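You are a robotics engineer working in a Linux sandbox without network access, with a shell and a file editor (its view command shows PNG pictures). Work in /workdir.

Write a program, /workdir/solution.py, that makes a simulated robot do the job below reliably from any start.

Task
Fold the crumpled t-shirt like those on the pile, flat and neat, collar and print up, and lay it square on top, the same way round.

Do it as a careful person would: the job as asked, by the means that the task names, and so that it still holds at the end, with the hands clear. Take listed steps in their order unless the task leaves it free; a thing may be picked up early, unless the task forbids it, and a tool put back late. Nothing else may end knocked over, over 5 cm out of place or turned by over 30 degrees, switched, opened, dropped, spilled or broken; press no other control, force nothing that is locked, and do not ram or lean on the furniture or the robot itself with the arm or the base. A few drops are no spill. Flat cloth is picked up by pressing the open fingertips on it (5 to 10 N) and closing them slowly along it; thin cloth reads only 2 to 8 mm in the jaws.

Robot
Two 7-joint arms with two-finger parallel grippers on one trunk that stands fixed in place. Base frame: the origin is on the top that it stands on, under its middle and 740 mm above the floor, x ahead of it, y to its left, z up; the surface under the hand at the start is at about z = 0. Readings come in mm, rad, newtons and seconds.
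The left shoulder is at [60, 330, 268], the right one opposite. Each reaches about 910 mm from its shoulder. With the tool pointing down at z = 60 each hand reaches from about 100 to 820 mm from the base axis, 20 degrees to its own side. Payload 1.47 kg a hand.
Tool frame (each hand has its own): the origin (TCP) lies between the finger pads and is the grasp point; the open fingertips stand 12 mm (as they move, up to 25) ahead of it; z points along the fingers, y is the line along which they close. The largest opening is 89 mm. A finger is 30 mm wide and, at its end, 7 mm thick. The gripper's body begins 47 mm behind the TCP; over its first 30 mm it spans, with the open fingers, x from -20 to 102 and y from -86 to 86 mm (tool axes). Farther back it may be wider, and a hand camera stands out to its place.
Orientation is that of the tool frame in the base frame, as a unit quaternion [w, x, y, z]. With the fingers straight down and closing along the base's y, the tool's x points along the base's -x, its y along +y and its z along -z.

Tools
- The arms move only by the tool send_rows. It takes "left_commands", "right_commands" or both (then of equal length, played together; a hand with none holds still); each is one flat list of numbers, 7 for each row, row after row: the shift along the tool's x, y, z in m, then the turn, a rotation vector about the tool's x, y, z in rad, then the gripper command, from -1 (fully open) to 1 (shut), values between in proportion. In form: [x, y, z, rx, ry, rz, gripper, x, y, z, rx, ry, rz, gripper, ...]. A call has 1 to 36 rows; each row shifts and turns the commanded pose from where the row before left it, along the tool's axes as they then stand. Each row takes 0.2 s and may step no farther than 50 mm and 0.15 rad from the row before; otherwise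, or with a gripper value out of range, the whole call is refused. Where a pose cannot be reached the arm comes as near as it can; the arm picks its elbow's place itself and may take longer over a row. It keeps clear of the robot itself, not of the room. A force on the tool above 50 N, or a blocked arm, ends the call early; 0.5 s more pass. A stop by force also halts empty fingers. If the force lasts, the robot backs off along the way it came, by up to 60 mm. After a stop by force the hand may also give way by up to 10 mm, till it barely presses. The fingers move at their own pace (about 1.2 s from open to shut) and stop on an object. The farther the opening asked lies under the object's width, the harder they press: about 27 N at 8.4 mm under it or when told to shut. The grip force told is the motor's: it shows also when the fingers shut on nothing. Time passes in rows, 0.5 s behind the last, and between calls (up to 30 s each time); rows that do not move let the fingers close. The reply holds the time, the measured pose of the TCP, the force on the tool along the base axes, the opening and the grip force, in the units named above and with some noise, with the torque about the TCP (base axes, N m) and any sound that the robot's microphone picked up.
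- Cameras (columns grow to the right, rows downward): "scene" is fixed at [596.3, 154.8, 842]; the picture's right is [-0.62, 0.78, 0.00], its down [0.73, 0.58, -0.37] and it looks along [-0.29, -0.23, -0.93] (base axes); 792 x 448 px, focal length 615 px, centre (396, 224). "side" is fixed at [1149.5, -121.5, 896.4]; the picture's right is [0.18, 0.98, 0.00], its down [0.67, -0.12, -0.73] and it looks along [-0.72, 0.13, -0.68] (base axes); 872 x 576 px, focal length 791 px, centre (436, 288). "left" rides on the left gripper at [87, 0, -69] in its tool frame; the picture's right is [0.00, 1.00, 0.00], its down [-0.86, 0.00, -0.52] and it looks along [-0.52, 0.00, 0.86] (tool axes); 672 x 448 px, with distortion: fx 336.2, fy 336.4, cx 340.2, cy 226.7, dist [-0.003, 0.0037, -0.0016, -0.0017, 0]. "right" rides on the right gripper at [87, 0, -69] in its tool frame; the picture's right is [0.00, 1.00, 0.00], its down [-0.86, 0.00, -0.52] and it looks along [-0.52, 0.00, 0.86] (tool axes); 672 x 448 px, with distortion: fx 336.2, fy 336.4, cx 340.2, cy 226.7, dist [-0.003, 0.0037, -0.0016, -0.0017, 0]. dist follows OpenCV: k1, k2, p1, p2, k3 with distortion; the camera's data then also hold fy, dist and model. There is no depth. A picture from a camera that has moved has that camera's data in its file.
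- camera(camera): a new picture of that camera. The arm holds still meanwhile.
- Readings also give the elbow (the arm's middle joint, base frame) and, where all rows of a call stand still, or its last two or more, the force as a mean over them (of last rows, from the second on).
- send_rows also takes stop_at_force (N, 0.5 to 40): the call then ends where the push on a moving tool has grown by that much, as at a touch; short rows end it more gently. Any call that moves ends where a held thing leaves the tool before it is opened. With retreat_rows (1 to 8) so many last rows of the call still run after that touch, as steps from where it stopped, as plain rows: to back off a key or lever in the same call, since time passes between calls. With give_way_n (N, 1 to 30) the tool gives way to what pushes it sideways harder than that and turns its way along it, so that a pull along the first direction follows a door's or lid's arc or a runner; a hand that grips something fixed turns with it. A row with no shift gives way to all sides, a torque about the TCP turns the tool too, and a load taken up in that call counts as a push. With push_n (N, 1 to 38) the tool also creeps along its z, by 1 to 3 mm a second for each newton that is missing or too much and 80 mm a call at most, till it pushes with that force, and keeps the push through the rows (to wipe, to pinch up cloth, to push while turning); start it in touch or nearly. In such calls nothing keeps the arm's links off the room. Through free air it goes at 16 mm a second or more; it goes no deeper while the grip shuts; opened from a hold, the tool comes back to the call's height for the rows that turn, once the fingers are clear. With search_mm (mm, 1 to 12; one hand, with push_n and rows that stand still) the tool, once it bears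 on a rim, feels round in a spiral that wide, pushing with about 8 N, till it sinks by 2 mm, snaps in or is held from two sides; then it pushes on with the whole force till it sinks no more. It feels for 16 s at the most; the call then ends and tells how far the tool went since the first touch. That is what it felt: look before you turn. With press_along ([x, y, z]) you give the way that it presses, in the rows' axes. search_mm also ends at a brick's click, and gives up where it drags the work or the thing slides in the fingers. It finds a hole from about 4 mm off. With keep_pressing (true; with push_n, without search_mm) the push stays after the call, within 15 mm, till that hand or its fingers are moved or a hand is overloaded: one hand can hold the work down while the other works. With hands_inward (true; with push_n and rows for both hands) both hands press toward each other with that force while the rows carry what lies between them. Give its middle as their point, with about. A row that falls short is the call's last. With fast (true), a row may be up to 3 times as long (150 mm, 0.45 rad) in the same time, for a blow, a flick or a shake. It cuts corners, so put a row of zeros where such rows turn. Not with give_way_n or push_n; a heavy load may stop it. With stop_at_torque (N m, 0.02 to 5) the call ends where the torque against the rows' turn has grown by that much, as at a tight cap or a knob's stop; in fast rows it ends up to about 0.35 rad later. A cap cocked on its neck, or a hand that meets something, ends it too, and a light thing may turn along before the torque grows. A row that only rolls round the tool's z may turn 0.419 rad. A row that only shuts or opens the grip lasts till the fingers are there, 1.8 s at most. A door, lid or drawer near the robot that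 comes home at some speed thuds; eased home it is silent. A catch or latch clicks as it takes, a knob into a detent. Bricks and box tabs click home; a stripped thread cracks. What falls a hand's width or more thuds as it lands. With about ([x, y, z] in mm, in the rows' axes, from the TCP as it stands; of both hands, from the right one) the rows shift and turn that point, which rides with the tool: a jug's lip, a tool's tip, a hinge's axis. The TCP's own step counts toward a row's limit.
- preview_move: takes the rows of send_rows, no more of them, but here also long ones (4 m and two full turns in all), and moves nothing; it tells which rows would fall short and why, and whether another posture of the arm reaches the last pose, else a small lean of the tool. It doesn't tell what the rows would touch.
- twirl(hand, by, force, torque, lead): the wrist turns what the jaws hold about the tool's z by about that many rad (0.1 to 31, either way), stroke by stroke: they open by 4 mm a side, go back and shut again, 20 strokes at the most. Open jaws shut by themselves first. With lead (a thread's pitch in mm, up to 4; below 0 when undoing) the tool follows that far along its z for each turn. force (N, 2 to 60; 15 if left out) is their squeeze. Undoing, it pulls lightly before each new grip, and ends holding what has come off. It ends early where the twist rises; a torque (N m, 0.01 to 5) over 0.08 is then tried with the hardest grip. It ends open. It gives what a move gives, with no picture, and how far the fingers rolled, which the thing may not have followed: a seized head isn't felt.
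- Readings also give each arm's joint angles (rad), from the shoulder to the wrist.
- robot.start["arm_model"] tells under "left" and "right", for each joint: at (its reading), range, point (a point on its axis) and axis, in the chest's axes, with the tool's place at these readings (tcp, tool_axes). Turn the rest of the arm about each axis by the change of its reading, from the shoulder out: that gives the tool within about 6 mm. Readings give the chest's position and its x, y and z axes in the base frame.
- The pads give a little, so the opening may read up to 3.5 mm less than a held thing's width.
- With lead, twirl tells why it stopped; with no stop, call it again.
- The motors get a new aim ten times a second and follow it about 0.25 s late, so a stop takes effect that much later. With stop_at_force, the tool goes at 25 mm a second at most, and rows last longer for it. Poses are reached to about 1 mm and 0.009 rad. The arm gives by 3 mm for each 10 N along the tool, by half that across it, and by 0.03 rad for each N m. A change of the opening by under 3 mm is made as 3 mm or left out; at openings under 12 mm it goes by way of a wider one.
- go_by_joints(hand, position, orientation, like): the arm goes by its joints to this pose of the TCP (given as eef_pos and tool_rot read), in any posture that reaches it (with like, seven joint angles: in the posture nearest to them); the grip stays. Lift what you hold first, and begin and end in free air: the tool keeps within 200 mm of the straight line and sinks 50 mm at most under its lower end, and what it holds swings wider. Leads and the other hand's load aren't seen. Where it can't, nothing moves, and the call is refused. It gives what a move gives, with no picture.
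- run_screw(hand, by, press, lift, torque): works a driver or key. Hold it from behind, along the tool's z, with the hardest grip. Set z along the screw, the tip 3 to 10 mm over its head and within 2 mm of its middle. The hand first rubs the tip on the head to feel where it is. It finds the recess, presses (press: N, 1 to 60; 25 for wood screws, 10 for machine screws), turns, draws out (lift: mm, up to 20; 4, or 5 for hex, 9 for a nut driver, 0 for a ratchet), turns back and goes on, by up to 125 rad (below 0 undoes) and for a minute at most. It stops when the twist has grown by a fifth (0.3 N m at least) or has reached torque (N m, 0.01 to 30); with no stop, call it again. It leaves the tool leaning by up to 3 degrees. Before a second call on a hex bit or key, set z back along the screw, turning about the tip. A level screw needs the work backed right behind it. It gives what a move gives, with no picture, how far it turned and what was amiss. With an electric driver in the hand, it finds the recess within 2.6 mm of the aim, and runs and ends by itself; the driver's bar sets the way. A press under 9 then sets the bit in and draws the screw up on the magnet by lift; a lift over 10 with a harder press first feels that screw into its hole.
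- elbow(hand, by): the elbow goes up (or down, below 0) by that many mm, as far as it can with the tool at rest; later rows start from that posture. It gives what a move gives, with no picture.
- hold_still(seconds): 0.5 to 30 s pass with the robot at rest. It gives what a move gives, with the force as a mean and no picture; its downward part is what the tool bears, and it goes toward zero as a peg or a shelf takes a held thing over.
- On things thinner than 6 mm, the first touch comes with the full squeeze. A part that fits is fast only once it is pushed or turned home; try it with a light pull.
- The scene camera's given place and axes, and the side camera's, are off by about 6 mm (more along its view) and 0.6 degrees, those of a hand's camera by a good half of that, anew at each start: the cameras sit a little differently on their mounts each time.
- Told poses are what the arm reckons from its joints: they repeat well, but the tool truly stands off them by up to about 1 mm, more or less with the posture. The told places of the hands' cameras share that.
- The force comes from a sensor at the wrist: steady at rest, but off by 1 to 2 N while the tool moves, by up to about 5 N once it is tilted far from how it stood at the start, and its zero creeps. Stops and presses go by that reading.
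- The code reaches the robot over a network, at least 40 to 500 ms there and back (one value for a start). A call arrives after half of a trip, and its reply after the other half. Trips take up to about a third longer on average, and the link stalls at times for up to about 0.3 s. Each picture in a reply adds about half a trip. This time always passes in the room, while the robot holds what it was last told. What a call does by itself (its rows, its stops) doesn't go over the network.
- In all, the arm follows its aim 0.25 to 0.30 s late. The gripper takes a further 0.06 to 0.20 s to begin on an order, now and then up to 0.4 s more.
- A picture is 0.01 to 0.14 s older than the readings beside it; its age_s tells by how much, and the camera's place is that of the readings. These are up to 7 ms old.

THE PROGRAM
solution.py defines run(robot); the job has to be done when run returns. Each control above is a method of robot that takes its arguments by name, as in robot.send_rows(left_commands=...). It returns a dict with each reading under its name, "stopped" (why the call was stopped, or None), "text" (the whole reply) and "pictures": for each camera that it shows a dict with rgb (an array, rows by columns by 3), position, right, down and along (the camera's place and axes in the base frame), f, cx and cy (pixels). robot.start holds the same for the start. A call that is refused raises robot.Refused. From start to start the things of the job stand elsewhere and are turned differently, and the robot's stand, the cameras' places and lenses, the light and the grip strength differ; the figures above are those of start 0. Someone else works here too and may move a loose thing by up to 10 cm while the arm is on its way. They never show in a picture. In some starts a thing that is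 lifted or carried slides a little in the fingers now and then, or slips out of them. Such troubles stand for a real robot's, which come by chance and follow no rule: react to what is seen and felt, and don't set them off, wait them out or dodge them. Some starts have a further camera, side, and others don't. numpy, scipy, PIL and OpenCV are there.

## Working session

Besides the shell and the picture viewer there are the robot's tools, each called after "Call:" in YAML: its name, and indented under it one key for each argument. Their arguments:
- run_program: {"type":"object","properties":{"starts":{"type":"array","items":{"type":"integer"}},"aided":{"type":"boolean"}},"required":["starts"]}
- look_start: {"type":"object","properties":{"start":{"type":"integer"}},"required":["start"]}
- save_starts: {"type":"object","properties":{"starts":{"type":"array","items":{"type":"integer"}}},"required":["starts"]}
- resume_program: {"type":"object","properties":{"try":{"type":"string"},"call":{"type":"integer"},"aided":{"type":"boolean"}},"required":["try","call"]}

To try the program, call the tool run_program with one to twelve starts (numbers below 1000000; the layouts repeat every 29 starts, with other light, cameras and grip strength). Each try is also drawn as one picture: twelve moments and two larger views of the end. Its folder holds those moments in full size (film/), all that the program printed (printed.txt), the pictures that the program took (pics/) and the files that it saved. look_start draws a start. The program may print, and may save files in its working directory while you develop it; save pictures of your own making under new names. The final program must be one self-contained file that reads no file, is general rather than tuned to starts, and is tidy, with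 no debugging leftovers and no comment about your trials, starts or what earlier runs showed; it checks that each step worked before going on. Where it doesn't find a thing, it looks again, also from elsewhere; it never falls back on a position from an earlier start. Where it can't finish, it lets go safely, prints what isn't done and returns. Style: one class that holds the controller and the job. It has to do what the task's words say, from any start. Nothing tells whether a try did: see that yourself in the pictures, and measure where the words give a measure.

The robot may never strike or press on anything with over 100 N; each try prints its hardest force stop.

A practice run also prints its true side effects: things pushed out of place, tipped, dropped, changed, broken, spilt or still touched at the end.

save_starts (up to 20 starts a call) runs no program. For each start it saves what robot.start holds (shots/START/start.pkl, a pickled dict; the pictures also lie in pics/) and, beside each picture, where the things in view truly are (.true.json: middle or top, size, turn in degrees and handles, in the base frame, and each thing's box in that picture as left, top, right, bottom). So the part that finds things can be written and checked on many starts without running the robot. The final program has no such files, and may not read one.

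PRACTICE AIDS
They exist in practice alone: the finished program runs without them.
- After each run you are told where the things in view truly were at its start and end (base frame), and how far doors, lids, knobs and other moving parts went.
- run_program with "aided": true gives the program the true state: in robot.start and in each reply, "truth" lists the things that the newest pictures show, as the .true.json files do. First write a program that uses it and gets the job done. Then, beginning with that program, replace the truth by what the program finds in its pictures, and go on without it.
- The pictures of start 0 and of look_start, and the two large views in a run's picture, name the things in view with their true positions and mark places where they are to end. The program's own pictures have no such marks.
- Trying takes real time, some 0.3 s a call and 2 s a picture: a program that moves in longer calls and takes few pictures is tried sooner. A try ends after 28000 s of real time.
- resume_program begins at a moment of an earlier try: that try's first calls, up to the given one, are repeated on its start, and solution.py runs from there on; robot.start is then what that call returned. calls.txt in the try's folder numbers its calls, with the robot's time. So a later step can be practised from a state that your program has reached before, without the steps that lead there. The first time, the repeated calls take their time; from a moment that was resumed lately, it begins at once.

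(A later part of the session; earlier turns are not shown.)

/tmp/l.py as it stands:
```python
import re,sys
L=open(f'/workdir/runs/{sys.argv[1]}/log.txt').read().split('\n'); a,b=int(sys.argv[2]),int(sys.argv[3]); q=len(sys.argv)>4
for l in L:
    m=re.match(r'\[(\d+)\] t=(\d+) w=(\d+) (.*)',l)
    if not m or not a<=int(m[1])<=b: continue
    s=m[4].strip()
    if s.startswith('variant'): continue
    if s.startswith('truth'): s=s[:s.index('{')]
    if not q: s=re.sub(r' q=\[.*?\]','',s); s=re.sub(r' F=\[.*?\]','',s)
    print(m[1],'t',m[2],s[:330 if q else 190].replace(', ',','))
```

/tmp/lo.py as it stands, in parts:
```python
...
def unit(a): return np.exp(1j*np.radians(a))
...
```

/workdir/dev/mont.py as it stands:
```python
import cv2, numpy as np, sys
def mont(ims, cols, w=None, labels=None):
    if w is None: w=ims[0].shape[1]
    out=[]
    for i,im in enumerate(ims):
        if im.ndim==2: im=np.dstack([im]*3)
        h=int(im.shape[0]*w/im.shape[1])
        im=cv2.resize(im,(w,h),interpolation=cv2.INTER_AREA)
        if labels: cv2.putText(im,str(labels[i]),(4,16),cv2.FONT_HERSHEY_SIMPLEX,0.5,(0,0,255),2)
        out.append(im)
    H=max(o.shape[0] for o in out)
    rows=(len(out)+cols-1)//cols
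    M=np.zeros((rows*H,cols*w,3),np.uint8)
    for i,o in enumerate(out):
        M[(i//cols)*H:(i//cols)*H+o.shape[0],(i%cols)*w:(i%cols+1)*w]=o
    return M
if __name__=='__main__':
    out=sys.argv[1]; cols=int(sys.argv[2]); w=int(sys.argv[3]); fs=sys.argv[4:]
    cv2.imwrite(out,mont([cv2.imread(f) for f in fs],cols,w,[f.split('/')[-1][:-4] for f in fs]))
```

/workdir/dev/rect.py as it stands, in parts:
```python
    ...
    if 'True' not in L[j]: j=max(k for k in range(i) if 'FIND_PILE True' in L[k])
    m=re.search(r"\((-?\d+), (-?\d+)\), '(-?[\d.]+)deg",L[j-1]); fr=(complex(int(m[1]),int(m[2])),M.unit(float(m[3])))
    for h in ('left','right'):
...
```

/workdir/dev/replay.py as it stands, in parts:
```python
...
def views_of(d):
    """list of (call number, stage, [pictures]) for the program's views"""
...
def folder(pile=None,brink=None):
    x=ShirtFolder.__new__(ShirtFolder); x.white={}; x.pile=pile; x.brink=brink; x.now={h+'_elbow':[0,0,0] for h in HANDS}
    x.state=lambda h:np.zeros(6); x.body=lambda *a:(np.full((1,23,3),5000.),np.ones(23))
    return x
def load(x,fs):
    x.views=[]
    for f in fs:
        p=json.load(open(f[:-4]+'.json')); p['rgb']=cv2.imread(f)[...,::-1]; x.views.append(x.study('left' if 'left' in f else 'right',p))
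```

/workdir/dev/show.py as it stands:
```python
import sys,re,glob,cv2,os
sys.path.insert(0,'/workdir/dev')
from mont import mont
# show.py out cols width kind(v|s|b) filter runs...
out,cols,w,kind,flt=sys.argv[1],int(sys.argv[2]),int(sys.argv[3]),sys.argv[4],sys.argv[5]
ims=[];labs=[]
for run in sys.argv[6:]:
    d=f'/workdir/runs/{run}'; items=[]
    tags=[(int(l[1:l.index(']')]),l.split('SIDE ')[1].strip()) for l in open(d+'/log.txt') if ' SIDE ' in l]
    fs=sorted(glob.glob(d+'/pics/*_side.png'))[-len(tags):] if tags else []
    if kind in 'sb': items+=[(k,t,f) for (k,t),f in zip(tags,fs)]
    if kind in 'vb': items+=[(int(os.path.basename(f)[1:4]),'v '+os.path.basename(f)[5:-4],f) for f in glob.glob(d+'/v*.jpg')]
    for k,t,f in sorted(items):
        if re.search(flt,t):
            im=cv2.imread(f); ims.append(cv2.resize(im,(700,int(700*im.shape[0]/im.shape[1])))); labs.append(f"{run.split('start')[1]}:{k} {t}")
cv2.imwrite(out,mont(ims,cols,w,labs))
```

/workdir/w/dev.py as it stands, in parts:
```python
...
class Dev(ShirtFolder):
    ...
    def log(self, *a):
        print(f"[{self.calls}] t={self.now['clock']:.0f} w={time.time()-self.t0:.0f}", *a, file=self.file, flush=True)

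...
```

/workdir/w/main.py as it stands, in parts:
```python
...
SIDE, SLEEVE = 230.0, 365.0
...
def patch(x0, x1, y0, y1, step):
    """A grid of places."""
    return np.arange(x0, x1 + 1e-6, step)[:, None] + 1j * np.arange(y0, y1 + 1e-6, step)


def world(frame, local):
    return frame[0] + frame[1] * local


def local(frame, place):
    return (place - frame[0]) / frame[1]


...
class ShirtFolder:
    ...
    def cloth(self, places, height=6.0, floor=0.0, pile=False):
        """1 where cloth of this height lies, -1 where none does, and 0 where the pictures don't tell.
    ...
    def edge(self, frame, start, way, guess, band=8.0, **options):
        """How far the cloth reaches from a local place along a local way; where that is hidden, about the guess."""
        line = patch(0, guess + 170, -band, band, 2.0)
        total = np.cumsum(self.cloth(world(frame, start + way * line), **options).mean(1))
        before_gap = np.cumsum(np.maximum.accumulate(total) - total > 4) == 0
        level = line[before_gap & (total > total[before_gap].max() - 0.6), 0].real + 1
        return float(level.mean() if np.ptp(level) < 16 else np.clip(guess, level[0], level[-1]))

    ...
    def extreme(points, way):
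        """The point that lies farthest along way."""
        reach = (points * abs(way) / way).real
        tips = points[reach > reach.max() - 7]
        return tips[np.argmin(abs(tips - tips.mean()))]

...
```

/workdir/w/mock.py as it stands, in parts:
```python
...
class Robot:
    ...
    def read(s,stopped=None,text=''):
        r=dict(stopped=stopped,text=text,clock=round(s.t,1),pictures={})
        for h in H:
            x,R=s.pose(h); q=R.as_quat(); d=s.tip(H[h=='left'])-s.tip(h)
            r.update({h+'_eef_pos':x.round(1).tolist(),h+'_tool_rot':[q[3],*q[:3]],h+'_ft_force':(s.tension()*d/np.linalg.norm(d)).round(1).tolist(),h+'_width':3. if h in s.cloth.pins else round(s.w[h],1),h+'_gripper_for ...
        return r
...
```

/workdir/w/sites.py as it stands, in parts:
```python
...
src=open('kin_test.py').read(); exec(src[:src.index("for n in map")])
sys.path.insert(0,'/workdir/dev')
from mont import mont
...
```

```bash
cd /workdir; python3 /tmp/l.py 022_start35 30 96 | grep -v -E "SIDE|truth|pile \{" | cut -c1-170
```

```text
30 t 90 send stopped in row 5 (right hand): the force on the tool changed by as muc |l [313,366,558,-11,0,0] w=3.6 |r [311,-268,558,31,0,0] w=4.0
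30 t 90 STRETCH 634.3
30 t 90 ===== take_below
30 t 90 PLAN [7.5,[(360,150),'4.0deg']]
30 t 90 PLAN [1.1,[(252,72),'178.0deg']]
31 t 93 send  |l [203,385,575,-13,0,0] w=3.6 |r [182,-238,576,29,0,0] w=4.0
33 t 96 send  |l [443,378,336,-13,0,0] w=3.6 |r [422,-246,336,29,0,0] w=4.0
33 t 96 NOOK [492.9,238.1,120.0,-12.0,0.0,0.0]
33 t 96 NOOK [473.0,-189.6,200.0,18.8,0.0,0.0]
34 t 99 send  |l [493,239,120,-12,0,0] w=3.6 |r [473,-190,199,19,0,0] w=4.0
35 t 100 send  |l [493,238,119,-12,0,0] w=59.6 |r [473,-190,200,18,0,0] w=4.0
36 t 102 send  |l [492,239,211,-12,0,0] w=59.6 |r [473,-190,200,19,0,0] w=4.0
37 t 105 send  |l [224,130,400,-51,18,-22] w=88.4 |r [473,-190,200,18,0,0] w=4.0
38 t 105 FIND_HEM [(276,47),'-172.1deg']
38 t 105 NOOK [451.3,-55.0,120.0,35.1,0.0,0.0]
39 t 108 send  |l [224,130,400,-50,18,-22] w=88.4 |r [451,-54,120,35,0,0] w=4.0
40 t 110 send  |l [224,130,400,-50,18,-22] w=88.4 |r [451,-54,120,35,0,0] w=59.6
41 t 112 send  |l [224,130,400,-50,18,-22] w=88.4 |r [451,-55,212,35,0,0] w=59.6
42 t 114 send  |l [296,219,436,-25,19,-9] w=88.4 |r [237,-139,435,47,19,21] w=88.8
44 t 114 FIND_HEM [(278,44),'-171.3deg']
44 t 114 PINCH {'r': (348,-161),'l': (287,256)} [-81.3] {}
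45 t 122 send  |l [287,256,20,99,-3,20] w=41.6 |r [349,-162,17,-81,0,0] w=41.6
46 t 131 send  |l [289,256,8,99,-3,20] w=4.0 |r [349,-162,17,-81,0,0] w=41.6
47 t 140 send  |l [289,256,8,99,-3,20] w=4.0 |r [352,-162,4,-81,0,0] w=4.4
47 t 140 ===== lay_out
47 t 140 PLAN [36.6,[(468,132),'-10.0deg']]
48 t 145 send  |l [311,252,558,-18,0,0] w=4.0 |r [308,-152,558,36,0,0] w=4.4
49 t 146 send stopped in row 1 (right hand): the force on the tool changed by as muc |l [311,261,558,-18,0,-1] w=3.6 |r [307,-161,558,36,0,1] w=3.6
49 t 146 STRETCH 421.7
50 t 150 send  |l [744,293,696,-28,66,-3] w=3.2 |r [675,-112,694,27,57,20] w=3.6
52 t 155 send  |l [327,367,373,-28,30,-5] w=3.2 |r [255,-38,374,26,44,-8] w=3.6
54 t 155 PRINTS [[(479,112),'-16.0deg']]
55 t 160 send  |l [212,384,32,-28,-23,-8] w=2.8 |r [143,-16,33,26,0,0] w=3.6
56 t 162 send  |l [213,384,31,-28,-23,-8] w=49.6 |r [143,-18,30,26,0,0] w=49.6
57 t 163 send  |l [211,384,122,-28,-13,-5] w=49.6 |r [143,-19,122,26,0,0] w=49.6
57 t 163 ===== halve
58 t 167 send  |l [390,291,436,-7,31,-4] w=88.8 |r [408,-80,434,36,25,18] w=88.8
60 t 167 PRINTS []
60 t 167 FIND_PILE False
60 t 167 PRINTS [[(456,126),'-12.5deg']]
60 t 167 BAY [(578,222),'131.3deg']
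60 t 167 PLAN [16.4,[(300,-90),'14.0deg']]
60 t 167 PINCH {'l': (369,373),'r': (287,-36)} [78.7,{'l': (136,96),'r': (243,-331)}] {'opening': 42}
61 t 173 send  |l [371,374,16,-102,0,0] w=41.6 |r [286,-34,16,-101,0,0] w=42.0
62 t 182 send  |l [372,374,3,-101,0,0] w=4.0 |r [287,-33,4,-101,0,0] w=3.6
63 t 184 send  |l [371,374,197,-101,0,0] w=4.0 |r [287,-33,197,-101,0,0] w=3.6
64 t 186 send stopped in row 2 (right hand): the force on the tool changed by as muc |l [377,402,197,-102,0,0] w=4.0 |r [280,-62,198,-101,0,0] w=3.6
64 t 186 STRETCH 473.5
65 t 190 send  |l [501,201,373,-76,0,0] w=4.0 |r [615,-253,372,-75,-1,0] w=3.6
67 t 195 send  |l [136,94,16,-76,8,9] w=4.0 |r [244,-332,17,-76,-20,3] w=3.6
68 t 197 send  |l [136,94,15,-76,8,9] w=34.0 |r [244,-332,17,-76,-20,2] w=33.6
69 t 199 send  |l [112,88,107,-76,4,5] w=34.0 |r [219,-338,109,-75,-17,2] w=33.6
69 t 199 ===== draw_pile
70 t 203 send  |l [523,319,436,-1,31,-1] w=88.8 |r [220,-338,109,-75,-17,2] w=33.6
71 t 203 PRINTS [[(650,286),'131.4deg']]
71 t 203 FIND_PILE True
71 t 203 BAY [(579,223),'131.4deg']
72 t 206 send  |l [523,319,436,-1,31,-1] w=88.8 |r [379,-415,470,-15,30,-8] w=33.6
73 t 210 send  |l [762,439,59,41,4,1] w=88.8 |r [379,-415,470,-15,30,-8] w=33.6
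74 t 213 send  |l [762,438,-3,41,3,0] w=88.8 |r [379,-415,470,-15,30,-8] w=33.6
75 t 215 send  |l [670,358,-5,41,1,0] w=88.8 |r [379,-415,470,-15,30,-8] w=33.6
76 t 217 send  |l [690,374,123,41,0,0] w=88.8 |r [379,-415,470,-15,30,-8] w=33.6
77 t 220 send  |l [452,271,436,-9,31,-5] w=88.8 |r [379,-415,470,-15,30,-8] w=33.6
78 t 220 PRINTS [[(582,219),'134.5deg']]
78 t 220 FIND_PILE True
79 t 220 ===== tuck
80 t 224 send  |l [250,136,435,-46,22,-22] w=88.8 |r [303,-240,436,20,21,8] w=88.8
82 t 224 PRINTS [[(578,215),'134.5deg']]
82 t 224 FIND_PILE True
82 t 224 PRINTS [[(325,-108),'11.9deg']]
82 t 224 BORDER [142.0,'2.6deg',1.5]
82 t 224 SQUARED [[(325,-108),'14.4deg'],-142.0]
82 t 224 PINCH {'l': (446,60),'r': (172,-11)} [14.4,{'l': (377,254),'r': (575,52)}] {'opening': 62,'force': 8,'thickness': 12,'least': 4.4}
83 t 229 send  |l [446,58,21,14,0,0] w=62.0 |r [173,-11,22,14,0,0] w=61.6
84 t 234 send  |l [447,57,5,14,0,-1] w=6.4 |r [175,-8,6,14,0,0] w=8.0
85 t 237 send  |l [463,-11,194,14,0,0] w=6.0 |r [191,-78,198,14,0,0] w=7.6
86 t 238 send stopped in row 1 (left hand): the force on the tool changed by as much |l [470,-10,194,14,-1,0] w=6.0 |r [182,-81,195,14,0,0] w=7.6
86 t 238 STRETCH 296.5
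87 t 245 send  |l [386,274,545,135,0,0] w=6.0 |r [595,68,543,135,31,23] w=6.8
89 t 253 send  |l [381,255,67,134,20,19] w=6.0 |r [581,53,68,134,20,19] w=6.0
91 t 255 send  |l [381,255,67,134,20,19] w=34.0 |r [581,53,68,134,20,20] w=34.0
92 t 257 send  |l [362,237,160,134,12,11] w=34.0 |r [563,36,159,134,12,12] w=34.0
92 t 257 ===== inspect
93 t 262 send  |l [363,237,160,134,12,12] w=34.0 |r [380,-414,474,-15,30,-8] w=34.0
94 t 266 send  |l [451,260,435,-10,30,-5] w=88.8 |r [380,-414,473,-15,30,-8] w=34.0
95 t 266 PRINTS [[(577,215),'131.2deg']]
96 t 266 ===== return_pile
96 t 266 ===== slide_pile
```

```bash
cd /workdir; cat > /tmp/th.py <<'P'
import re,glob,sys,json,numpy as np,ast
for f in sorted(sum((glob.glob(f'runs/{b}_*/log.txt') for b in sys.argv[2:]),[])):
    L=open(f).read().split('\n'); tips={}
    for i,l in enumerate(L):
        for h,x,y,z in re.findall(r'\|(\w) \[(-?\d+), (-?\d+), (-?\d+).*?\] w=',l): tips[h]=np.array([int(x),int(y),int(z)])
        if ' truth ' in l: t=l
        if f'SIDE {sys.argv[1]} hang' in l:
            c=np.array(json.loads(t[t.index('[['):t.index(']]')+2])+[json.loads(t[t.index(']]')+3:t.index('{')])]); T=ast.literal_eval(t[t.index('{'):])
            A,B=complex(*tips['r'][:2]),complex(*tips['l'][:2]); u=(B-A)/abs(B-A)
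            loc=lambda p:(lambda q:(round(q.real),round(q.imag),round(p[2]-tips['l'][2])))((complex(p[0],p[1])-(A if sys.argv[1]=='tuck' else (A+B)/2))/u)
            print(f[5:-8].ljust(12),round(abs(B-A)),*[f'{n}{loc(p)}'.replace(' ','').ljust(18) for n,p in zip(['H0','H1','S2','S3','N'],c)],'C',loc(T['centre']))
P
python3 /tmp/th.py tuck 020 021 022; echo; python3 /tmp/th.py halve 020 021 022; echo;  python3 /tmp/th.py lay_out 021 022
```

```text
020_start0   291 H0(283,6,-80)      H1(252,29,-365)    S2(208,-23,-456)   S3(191,45,-192)    N(339,-9,-98)      C (144, 0, -162)
020_start10  286 H0(281,9,-59)      H1(265,38,-381)    S2(221,-38,-471)   S3(224,35,-165)    N(358,-16,-132)    C (166, -5, -171)
020_start17  299 H0(303,12,-79)     H1(287,17,-356)    S2(140,-29,-454)   S3(181,38,-169)    N(301,-7,-116)     C (133, 0, -157)
020_start19  308 H0(2,39,-268)      H1(121,-2,-455)    S2(157,-12,-479)   S3(186,28,-194)    N(317,-5,-130)     C (92, -1, -192)
020_start2   281 H0(281,13,-76)     H1(258,11,-372)    S2(213,-12,-454)   S3(196,27,-186)    N(342,-17,-106)    C (151, -4, -162)
020_start23  293 H0(304,8,-96)      H1(277,28,-351)    S2(160,-26,-466)   S3(168,34,-181)    N(309,-5,-120)     C (133, -2, -164)
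020_start5   295 H0(277,21,-108)    H1(288,14,-347)    S2(187,-29,-469)   S3(185,42,-185)    N(330,-5,-117)     C (141, -4, -165)
021_start12  297 H0(283,10,-92)     H1(281,28,-360)    S2(207,-17,-461)   S3(201,28,-188)    N(343,-2,-107)     C (150, -5, -163)
021_start9   287 H0(288,13,-87)     H1(268,13,-372)    S2(184,-32,-455)   S3(183,32,-186)    N(326,2,-115)      C (139, -3, -163)
022_start35  293 H0(271,6,-110)     H1(276,19,-342)    S2(168,-18,-463)   S3(214,27,-185)    N(329,-4,-119)     C (140, -5, -158)
022_start40  287 H0(263,7,-64)      H1(234,21,-377)    S2(147,-35,-473)   S3(206,24,-172)    N(321,-3,-147)     C (127, -8, -169)
022_start43  292 H0(287,14,-92)     H1(279,9,-372)     S2(191,-47,-467)   S3(203,31,-188)    N(333,0,-122)      C (145, -6, -168)
022_start48  297 H0(295,17,-98)     H1(290,9,-372)     S2(201,-32,-461)   S3(211,31,-194)    N(341,-5,-112)     C (154, -5, -169)
022_start49  291 H0(277,11,-78)     H1(262,38,-364)    S2(176,-58,-462)   S3(213,19,-172)    N(334,-3,-126)     C (142, -8, -166)
022_start55  287 H0(293,14,-93)     H1(266,20,-359)    S2(170,-10,-464)   S3(191,29,-189)    N(323,-5,-117)     C (138, -2, -163)
022_start56  297 H0(285,5,-92)      H1(281,12,-362)    S2(176,-26,-474)   S3(196,38,-179)    N(330,-5,-128)     C (143, -6, -166)

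020_start0   485 H0(222,43,-309)    H1(-221,49,-295)   S2(-254,38,-239)   S3(258,21,-227)    N(17,8,-339)       C (7, 4, -154)
020_start10  476 H0(185,84,-286)    H1(-225,59,-287)   S2(-277,3,-241)    S3(235,35,-254)    N(-18,18,-352)     C (-13, 7, -158)
020_start17  449 H0(243,64,-321)    H1(-205,60,-321)   S2(-265,-9,-205)   S3(220,11,-217)    N(24,4,-307)       C (12, 5, -150)
020_start19  475 H0(230,54,-303)    H1(-229,27,-304)   S2(-285,0,-230)    S3(261,-1,-243)    N(10,19,-327)      C (2, 7, -151)
020_start2   486 H0(217,30,-307)    H1(-240,29,-280)   S2(-253,-37,-235)  S3(262,11,-231)    N(11,4,-342)       C (0, -1, -153)
020_start23  461 H0(224,43,-325)    H1(-208,64,-310)   S2(-263,18,-196)   S3(275,4,-216)     N(-16,18,-304)     C (-8, 6, -144)
020_start5   460 H0(234,63,-299)    H1(-219,46,-308)   S2(-268,40,-216)   S3(216,-51,-218)   N(-11,21,-326)     C (-5, 8, -148)
020_start9   479 H0(221,48,-311)    H1(-235,24,-291)   S2(-256,-31,-236)  S3(244,19,-225)    N(3,12,-338)       C (0, 2, -154)
021_start12  491 H0(203,36,-305)    H1(-245,34,-295)   S2(-289,38,-227)   S3(252,-25,-224)   N(-19,7,-335)      C (-18, 4, -153)
021_start14  505 H0(245,35,-316)    H1(-195,45,-325)   S2(-246,0,-220)    S3(267,-9,-236)    N(13,-4,-322)      C (15, 5, -154)
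021_start9   469 H0(235,26,-307)    H1(-209,50,-301)   S2(-267,-19,-225)  S3(290,14,-212)    N(12,7,-328)       C (5, 2, -150)
022_start35  468 H0(220,33,-290)    H1(-221,48,-314)   S2(-274,-27,-227)  S3(255,-23,-239)   N(-25,10,-337)     C (-14, 3, -153)
022_start40  453 H0(212,6,-292)     H1(-232,42,-290)   S2(-179,-34,-232)  S3(281,13,-235)    N(-13,18,-342)     C (3, 4, -156)
022_start43  473 H0(234,21,-302)    H1(-216,51,-309)   S2(-248,-6,-233)   S3(264,13,-230)    N(-7,16,-331)      C (-2, 6, -152)
022_start48  469 H0(235,21,-306)    H1(-227,39,-302)   S2(-241,-10,-228)  S3(271,8,-228)     N(4,1,-333)        C (4, 2, -152)
022_start49  480 H0(220,36,-308)    H1(-209,49,-302)   S2(-228,-16,-236)  S3(275,9,-220)     N(-13,0,-334)      C (1, 3, -153)
022_start51  441 H0(182,52,-307)    H1(-221,58,-276)   S2(-208,-33,-238)  S3(229,0,-228)     N(-12,7,-334)      C (-18, 4, -154)
022_start55  478 H0(232,37,-312)    H1(-230,60,-303)   S2(-267,22,-213)   S3(277,16,-221)    N(-10,15,-320)     C (-2, 7, -145)
022_start56  481 H0(234,42,-308)    H1(-217,57,-302)   S2(-270,-7,-231)   S3(284,11,-228)    N(-9,9,-329)       C (-3, 6, -151)

021_start11  402 H0(-199,-24,-15)   H1(213,-33,-12)    S2(150,-49,-502)   S3(-229,-2,-517)   N(35,-3,-621)      C (11, -11, -320)
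021_start11  379 H0(132,0,-19)      H1(-131,-38,-25)   S2(-208,25,-474)   S3(103,77,-420)    N(26,16,-560)      C (4, 1, -270)
021_start12  407 H0(208,-38,-10)    H1(-212,-25,-16)   S2(-244,-35,-527)  S3(168,-57,-501)   N(8,16,-633)       C (-1, -8, -321)
021_start13  420 H0(-210,-29,2)     H1(211,-27,1)      S2(222,28,-491)    S3(-210,15,-492)   N(19,-15,-610)     C (7, -5, -306)
021_start13  397 H0(165,-8,14)      H1(-178,-2,-2)     S2(-180,-31,-512)  S3(233,-19,-490)   N(3,13,-611)       C (5, -7, -310)
021_start14  403 H0(172,-11,29)     H1(-160,-12,-23)   S2(-228,-1,-474)   S3(214,-43,-518)   N(-58,-14,-604)    C (-28, -5, -306)
021_start18  406 H0(-180,-11,18)    H1(198,-17,6)      S2(230,28,-504)    S3(-204,-32,-516)  N(9,11,-632)       C (4, -1, -321)
021_start18  411 H0(224,20,-38)     H1(-214,13,1)      S2(-214,-40,-472)  S3(187,4,-425)     N(29,30,-566)      C (4, -3, -268)
021_start9   414 H0(205,-31,12)     H1(-214,-11,-5)    S2(-229,-6,-480)   S3(241,-30,-492)   N(-15,0,-612)      C (-4, -5, -301)
022_start13  408 H0(-204,-25,8)     H1(201,-27,-10)    S2(238,-60,-495)   S3(-194,7,-492)    N(12,-28,-604)     C (4, -12, -300)
022_start13  420 H0(209,-31,2)      H1(-234,-14,-11)   S2(-248,43,-503)   S3(252,-13,-510)   N(1,11,-613)       C (3, -4, -306)
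022_start35  411 H0(223,-24,-13)    H1(-198,-27,-6)    S2(-193,-52,-504)  S3(232,-38,-521)   N(-16,11,-622)     C (-2, -6, -313)
022_start40  402 H0(218,-36,-22)    H1(-199,-25,-7)    S2(-137,7,-506)    S3(228,26,-529)    N(-37,44,-629)     C (-4, 6, -321)
022_start43  415 H0(194,-19,6)      H1(-210,-33,-2)    S2(-224,-64,-506)  S3(244,-21,-520)   N(-18,-36,-624)    C (-6, -26, -314)
022_start47  454 H0(-107,22,-458)   H1(107,46,-500)    S2(225,-23,-5)     S3(-167,8,-22)     N(-127,-8,-92)     C (-48, 9, -163)
022_start48  401 H0(189,-30,2)      H1(-202,-33,-7)    S2(-218,-54,-496)  S3(229,2,-520)     N(-9,-38,-625)     C (3, -19, -316)
022_start49  417 H0(220,7,-34)      H1(-203,-13,-28)   S2(-225,-61,-501)  S3(189,15,-524)    N(-32,-31,-631)    C (-13, -12, -318)
022_start51  464 H0(237,-4,-503)    H1(-189,65,-572)   S2(-233,-41,-169)  S3(213,-21,-5)     N(-131,-46,-69)    C (-46, 8, -204)
022_start51  353 H0(183,-21,-27)    H1(-173,-31,-28)   S2(-129,-64,-500)  S3(193,17,-501)    N(-47,15,-612)     C (-16, -13, -309)
022_start55  418 H0(193,6,-35)      H1(-211,-20,-18)   S2(-217,30,-479)   S3(250,-22,-499)   N(-14,19,-598)     C (-3, -8, -291)
022_start56  425 H0(218,-32,3)      H1(-220,-8,-34)    S2(-208,-42,-531)  S3(277,-17,-515)   N(6,22,-628)       C (6, -9, -322)
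```

```bash
cd /workdir; python3 dev/show.py /tmp/a.png 4 500 s 'tuck hang|halve hang' 022_start48 022_start43 022_start56 022_start35 022_start55 022_start49 022_start40 021_start12
```

```text
(no output)
```

View /tmp/a.png

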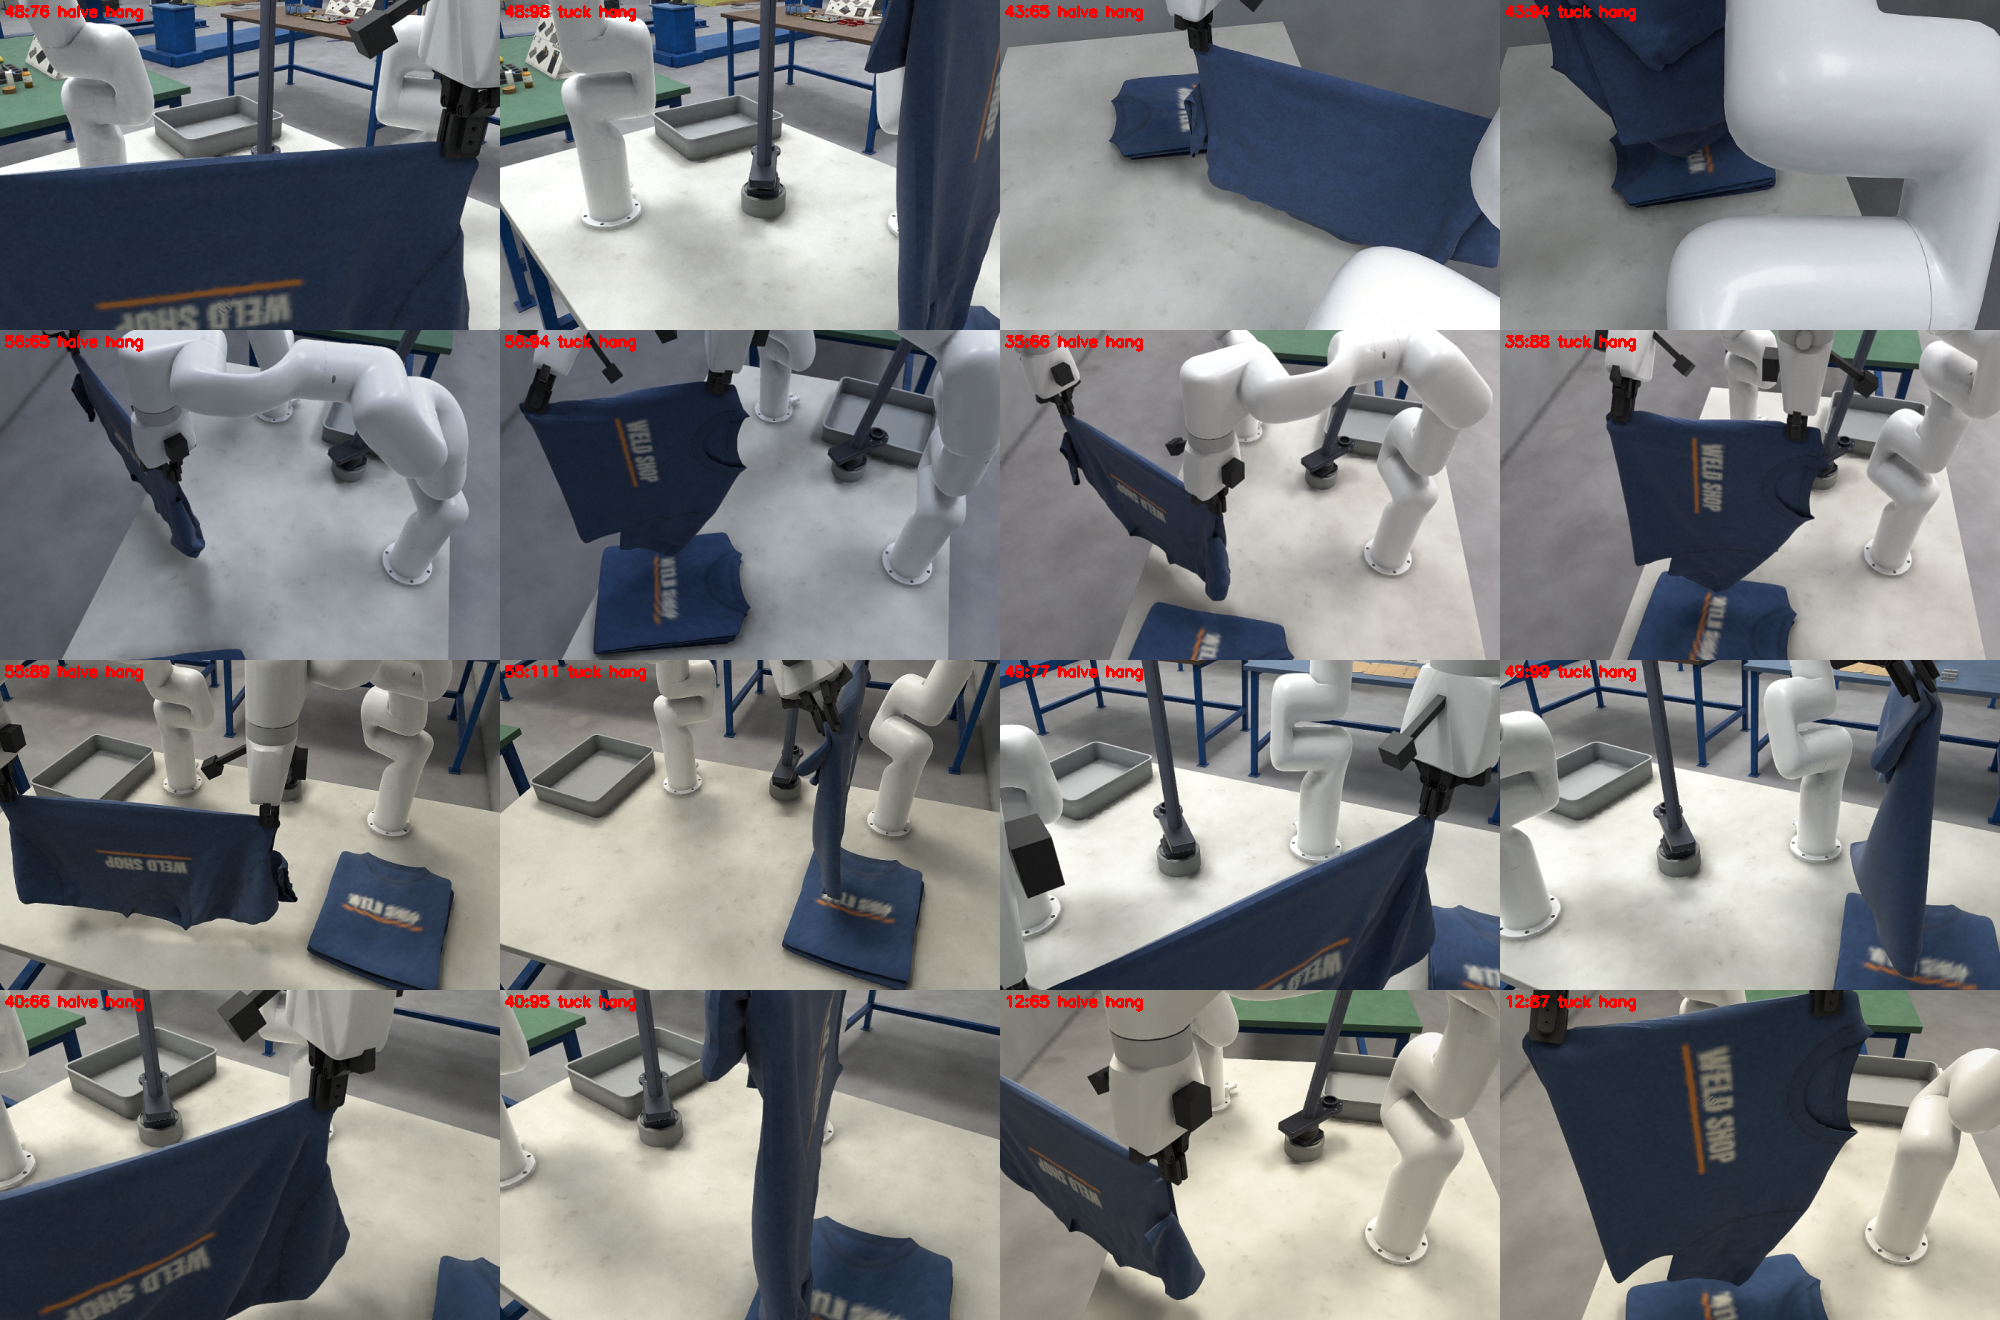

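```bash
cd /workdir; cat > /tmp/ct.py <<'P'
import sys; sys.path.insert(0,'/workdir/dev')
from replay import *
import ast
for f in sorted(sum((glob.glob(f'runs/{b}_*/log.txt') for b in sys.argv[1:]),[])):
    L=open(f).read().split('\n'); d=f[:-8]
    i=next((k for k,l in enumerate(L) if 'SQUARED' in l),None); h=next((k for k,l in enumerate(L) if 'SIDE tuck hang' in l),None)
    if i is None or h is None: continue
    fr=lambda l:(lambda m:(complex(int(m[1]),int(m[2])),unit(float(m[3]))))(re.search(r"\((-?\d+), (-?\d+)\), '(-?[\d.]+)deg",l))
    frame=fr(L[i]); j=max(k for k in range(i) if 'FIND_PILE True' in L[k]); pile=fr(L[j-1])
    x=folder(pile,(5000+0j,1+0j)); vs=views_of(d); load(x,vs[0][2]); load(x,[v for v in vs if v[1]=='tuck'][0][2])
    P=patch(150,260,20,120,2.); c=x.cloth(world(frame,P),10)>0.3; tip=x.extreme(P[c],1+0.15j)
    fold=float(L[i].split(',')[-1][:-1]); side=x.edge(frame,fold+35,1j,SIDE,height=10)
    p=next(l for l in L[i:] if 'PINCH' in l); pin=[local(frame,complex(int(a),int(b))) for a,b in re.findall(r"'\w': \((-?\d+), (-?\d+)\)",p.split('}')[0])]
    t=L[h-1]; c=np.array(json.loads(t[t.index('[['):t.index(']]')+2])+[json.loads(t[t.index(']]')+3:t.index('{')])]); T=ast.literal_eval(t[t.index('{'):])
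    z=int(re.search(r'\|l \[-?\d+, -?\d+, (\d+)',[l for l in L[:h] if '|l' in l][-1])[1])
    print(d[5:].ljust(12),'tip',np.round(tip),'side',round(side),'pins',np.round(pin),'neck z',c[4,2]-z,'H0',c[0,2]-z,'S3',c[3,2]-z,'S2',c[2,2]-z,'C',round(T['centre'][2]-z),'turn',L[i-1].split(',')[1])
P
python3 /tmp/ct.py 020 021 022
```

```text
020_start0   tip (210+84j) side 229 pins [ 146.+133.j -131.+132.j] neck z -98 H0 -80 S3 -192 S2 -456 C -162 turn  '-2.7deg'
020_start10  tip (206+46j) side 225 pins [ 130.+133.j -138.+133.j] neck z -132 H0 -59 S3 -165 S2 -471 C -171 turn  '-2.0deg'
020_start17  tip (204+82j) side 228 pins [ 175.+133.j -108.+133.j] neck z -116 H0 -79 S3 -169 S2 -454 C -157 turn  '-0.2deg'Traceback (most recent call last):
  File "/tmp/ct.py", line 10, in <module>
    x=folder(pile,(5000+0j,1+0j)); vs=views_of(d); load(x,vs[0][2]); load(x,[v for v in vs if v[1]=='tuck'][0][2])
                                      ~~~~~~~~^^^
  File "/workdir/dev/replay.py", line 14, in views_of
    assert len(groups)==len(vs),(d,len(groups),len(vs))
           ^^^^^^^^^^^^^^^^^^^^
AssertionError: ('runs/020_start19', 11, 10)
```

```bash
cd /workdir; sed -i 's/    assert len(groups)==len(vs),.*/    if len(groups)!=len(vs): print("(views differ)",end=" ")/' dev/replay.py; python3 /tmp/ct.py 020 021 022
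```

```text
020_start0   tip (210+84j) side 229 pins [ 146.+133.j -131.+132.j] neck z -98 H0 -80 S3 -192 S2 -456 C -162 turn  '-2.7deg'
020_start10  tip (206+46j) side 225 pins [ 130.+133.j -138.+133.j] neck z -132 H0 -59 S3 -165 S2 -471 C -171 turn  '-2.0deg'
020_start17  tip (204+82j) side 228 pins [ 175.+133.j -108.+133.j] neck z -116 H0 -79 S3 -169 S2 -454 C -157 turn  '-0.2deg'
(views differ) 020_start19  tip (200+42j) side 230 pins [ 165.+132.j -120.+132.j] neck z -130 H0 -268 S3 -194 S2 -479 C -192 turn  '0.2deg'
(views differ) 020_start2   tip (210+84j) side 230 pins [ 132.+133.j -138.+133.j] neck z -106 H0 -76 S3 -186 S2 -454 C -162 turn  '-2.5deg'
020_start23  tip (196+92j) side 237 pins [ 172.+133.j -107.+133.j] neck z -120 H0 -96 S3 -181 S2 -466 C -164 turn  '-0.3deg'
020_start5   tip (216+78j) side 241 pins [ 165.+133.j -119.+133.j] neck z -117 H0 -108 S3 -185 S2 -469 C -165 turn  '0.5deg'
021_start12  tip (200+76j) side 240 pins [ 148.+133.j -130.+134.j] neck z -107 H0 -92 S3 -188 S2 -461 C -163 turn  '-1.8deg'
(views differ) 021_start9   tip (208+84j) side 230 pins [ 149.+133.j -123.+133.j] neck z -115 H0 -87 S3 -186 S2 -455 C -163 turn  '-2.2deg'
022_start35  tip (216+66j) side 248 pins [ 159.+133.j -124.+132.j] neck z -119 H0 -110 S3 -185 S2 -463 C -158 turn  '2.6deg'
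022_start40  tip (186+52j) side 227 pins [ 134.+133.j -136.+132.j] neck z -147 H0 -64 S3 -172 S2 -473 C -169 turn  '-3.7deg'
022_start43  tip (208+68j) side 237 pins [ 160.+132.j -120.+133.j] neck z -122 H0 -92 S3 -188 S2 -467 C -168 turn  '-1.2deg'
022_start48  tip (204+82j) side 237 pins [ 155.+132.j -126.+133.j] neck z -112 H0 -98 S3 -194 S2 -461 C -169 turn  '-1.6deg'
022_start49  tip (198+58j) side 229 pins [ 141.+133.j -133.+133.j] neck z -126 H0 -78 S3 -172 S2 -462 C -166 turn  '-0.2deg'
(views differ) 022_start55  tip (204+76j) side 235 pins [ 161.+133.j -118.+133.j] neck z -117 H0 -93 S3 -189 S2 -464 C -163 turn  '-0.2deg'
022_start56  tip (208+70j) side 243 pins [ 159.+134.j -122.+133.j] neck z -128 H0 -92 S3 -179 S2 -474 C -166 turn  '-0.1deg'
```

```bash
cd /workdir; for r in 49:55:66 56:44:54 40:44:55; do IFS=: read s a b <<< $r; echo == $s; python3 /tmp/l.py 022_start$s $a $b | grep -v -E "SIDE|truth" | cut -c1-170; done; cat w/kin_open.py; cat w/mk.sh; wc -l w/mock.py
```

```text
== 49
55 t 125 FIND_HEM [(275,65),'-170.8deg']
55 t 125 PINCH {'r': (350,-147),'l': (277,279)} [-80.8] {}
56 t 131 send  |l [275,277,23,99,-5,30] w=42.5 |r [348,-147,15,-81,-1,0] w=42.2
57 t 140 send  |l [277,276,10,99,-5,30] w=4.1 |r [348,-147,15,-81,0,0] w=42.2
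58 t 144 send  |l [277,276,10,99,-5,30] w=4.1 |r [350,-145,4,-81,0,0] w=4.1
58 t 144 ===== lay_out
58 t 144 PLAN [57.9,[(462,126),'-10.0deg']]
59 t 149 send  |l [303,174,558,-33,0,0] w=3.7 |r [300,-234,558,22,0,0] w=4.1
60 t 151 send stopped in row 1 (right hand): the force on the tool changed by as muc |l [302,185,558,-33,0,-1] w=2.4 |r [300,-244,558,22,0,0] w=4.1
60 t 151 STRETCH 429.0
61 t 155 send  |l [740,289,695,-44,65,-4] w=2.0 |r [668,-122,693,13,57,19] w=4.1
63 t 159 send  |l [323,362,371,-44,26,-5] w=2.0 |r [249,-49,374,12,45,-8] w=4.1
65 t 159 PRINTS [[(452,123),'-13.6deg']]
66 t 163 send  |l [209,383,32,-43,-24,-8] w=2.0 |r [135,-25,32,12,0,0] w=4.1
== 56
44 t 108 FIND_HEM [(297,11),'-177.5deg']
44 t 108 PINCH {'r': (344,-204),'l': (332,226)} [-87.5] {}
45 t 115 send  |l [333,227,16,93,0,0] w=41.6 |r [344,-203,16,-88,0,0] w=42.2
46 t 124 send  |l [334,226,3,93,0,0] w=3.8 |r [345,-203,4,-87,0,0] w=3.5
46 t 124 ===== lay_out
46 t 124 PLAN [7.8,[(498,12),'-0.0deg']]
47 t 129 send  |l [363,243,557,-16,-1,0] w=3.8 |r [358,-161,558,29,1,0] w=3.8
48 t 131 send stopped in row 2 (right hand): the force on the tool changed by as muc |l [362,262,557,-15,-1,0] w=4.5 |r [357,-179,558,29,1,0] w=3.2
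48 t 131 STRETCH 440.7
49 t 135 send  |l [742,223,696,-16,66,-11] w=3.8 |r [744,-202,694,30,66,12] w=1.9
51 t 139 send  |l [319,227,372,-15,34,0] w=3.8 |r [319,-204,373,30,42,0] w=1.9
53 t 139 PRINTS [[(454,14),'1.2deg']]
54 t 143 send  |l [203,228,34,-15,-17,13] w=3.8 |r [204,-202,32,29,-13,-12] w=1.9
== 40
44 t 117 FIND_HEM [(269,52),'-172.1deg']
44 t 117 PINCH {'r': (341,-158),'l': (278,268)} [-82.1] {}
45 t 125 send  |l [279,267,20,98,-3,20] w=42.0 |r [340,-158,15,-82,0,0] w=42.0
46 t 134 send  |l [280,266,8,98,-3,20] w=4.0 |r [340,-158,15,-82,0,0] w=42.0
47 t 139 send  |l [280,266,8,98,-3,19] w=4.0 |r [342,-156,4,-82,0,0] w=4.4
47 t 139 ===== lay_out
47 t 139 PLAN [15.8,[(474,132),'-10.0deg']]
48 t 145 send  |l [318,301,558,-6,0,0] w=3.3 |r [318,-103,559,41,1,1] w=4.4
49 t 146 send stopped in row 1 (right hand): the force on the tool changed by as muc |l [319,306,558,-6,0,0] w=3.3 |r [317,-109,559,41,1,1] w=4.4
49 t 146 STRETCH 414.8
50 t 150 send  |l [750,288,694,-16,67,-4] w=2.9 |r [682,-108,693,32,58,21] w=4.0
52 t 155 send  |l [332,363,373,-16,32,-5] w=2.9 |r [262,-33,373,31,44,-8] w=4.0
54 t 155 PRINTS [[(410,130),'-11.4deg']]
55 t 160 send  |l [219,381,32,-15,-22,-7] w=2.9 |r [151,-13,32,31,0,0] w=4.0
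"""kinematics only: opening on all layouts"""
import sys,os,numpy as np
src=open('kin_test.py').read(); exec(src[:src.index("for n in map")])
class O(K):
    def plan(s,*a):
        c,f=ShirtFolder.plan(s,*a); s.costs.setdefault(s.stage,[]).append(round(c)); s.last=f; return c,f
    def take_lobe(s):
        h=s.first; s.make_way(h); s.pinch({h:complex(*s.robot.L['heap'])+100*unit(-135)},45); return h
    def outline(s,near,*a,**k): return near+np.array([0,1j,1])
    def end(s,points,way): return points[0]+(way*40 if s.stage.startswith('low') else 0)+s.rng.normal(0,25)+1j*s.rng.normal(0,35), azimuth(-way)+s.rng.normal(0,20)
    def stretch(s,limit,pull):
        span=s.spans.pop(0) if s.spans else 440; m,a,_=s.pair(); s.carry([(m,a,span,s.tip('left')[2],0j)],slack=80); return span
    def find_hem(s,frame,least): return frame if s.span==630 else None
    def take_below(s,free,span): s.span=span; s.stage=f'{span}{free[0]}'; return super().take_below(free,span)
    def take_lowest(s,h): s.stage='low'+h[0]; super().take_lowest(h)
    def take_corners(s,hem,order): s.pinch({h:world(hem,-32+212*side) for h,side in zip(order,(1j,-1j))},azimuth(hem[1])+90)
    def top_print(s):
        super().top_print(); return s.pile
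    def detour(s,a,b):
        w=super().detour(a,b); s.det+=max(map(len,w.values()))>1; return w
for n in map(int,sys.argv[1:]):
  for first,spans in (('right',[712,630]),('right',[712,510,630]),('left',[712,630])):
    n_=n; r=Robot(n); x=O(r); L=r.L; x.gaps={}; x.shorts=[]; x.costs={}; x.first=first; x.spans=list(spans); x.rng=np.random.default_rng(n); x.det=0
    d=unit(L['yaw']+90); x.pile=(complex(*L['pile'])-41*d,d); v=complex(*r.v); x.brink=(v*L['edge'],v)
    pl=patch(300,440,-100,100,10.0); x.middle=pl.flat[np.argmin(x.trespass(pl)+0.3*abs(pl-400))]
    ro=local(x.brink,0j); x.leeway=max(ROOM-abs(ro.real)-abs(ro.imag-local(x.brink,world(x.pile,40)).imag),0)
    for h in HANDS: x.unwind(h)
    err=''
    try:
        x.stage='first'; x.open_out(); t=r.t
        for st in ('lay_out','halve','draw_pile','tuck','return_pile') if os.environ.get('ALL') and spans==[712,630] and first=='right' else (): x.stage=st; x.stretch=lambda *a:K.stretch(x,*a); getattr(x,st)()
    except RuntimeError as e: err=f'FAILED {x.stage} {e}'
    print(n,first[0],round(x.leeway),'t',round(r.t),'det',x.det,'gap',min(x.gaps.values()),{k:min(c) for k,c in x.costs.items()},err,x.shorts[:2],flush=True)
#!/bin/bash
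cd /workdir/w; ./build.sh
echo "$@" | tr ' ' '\n' | OMP_NUM_THREADS=1 OPENBLAS_NUM_THREADS=1 xargs -P 2 -I{} sh -c 'python3 mock.py ../solution.py {} 2>&1 | grep -v "^variant" | tr "\n" " " | cut -c1-700; echo'
169 w/mock.py
```

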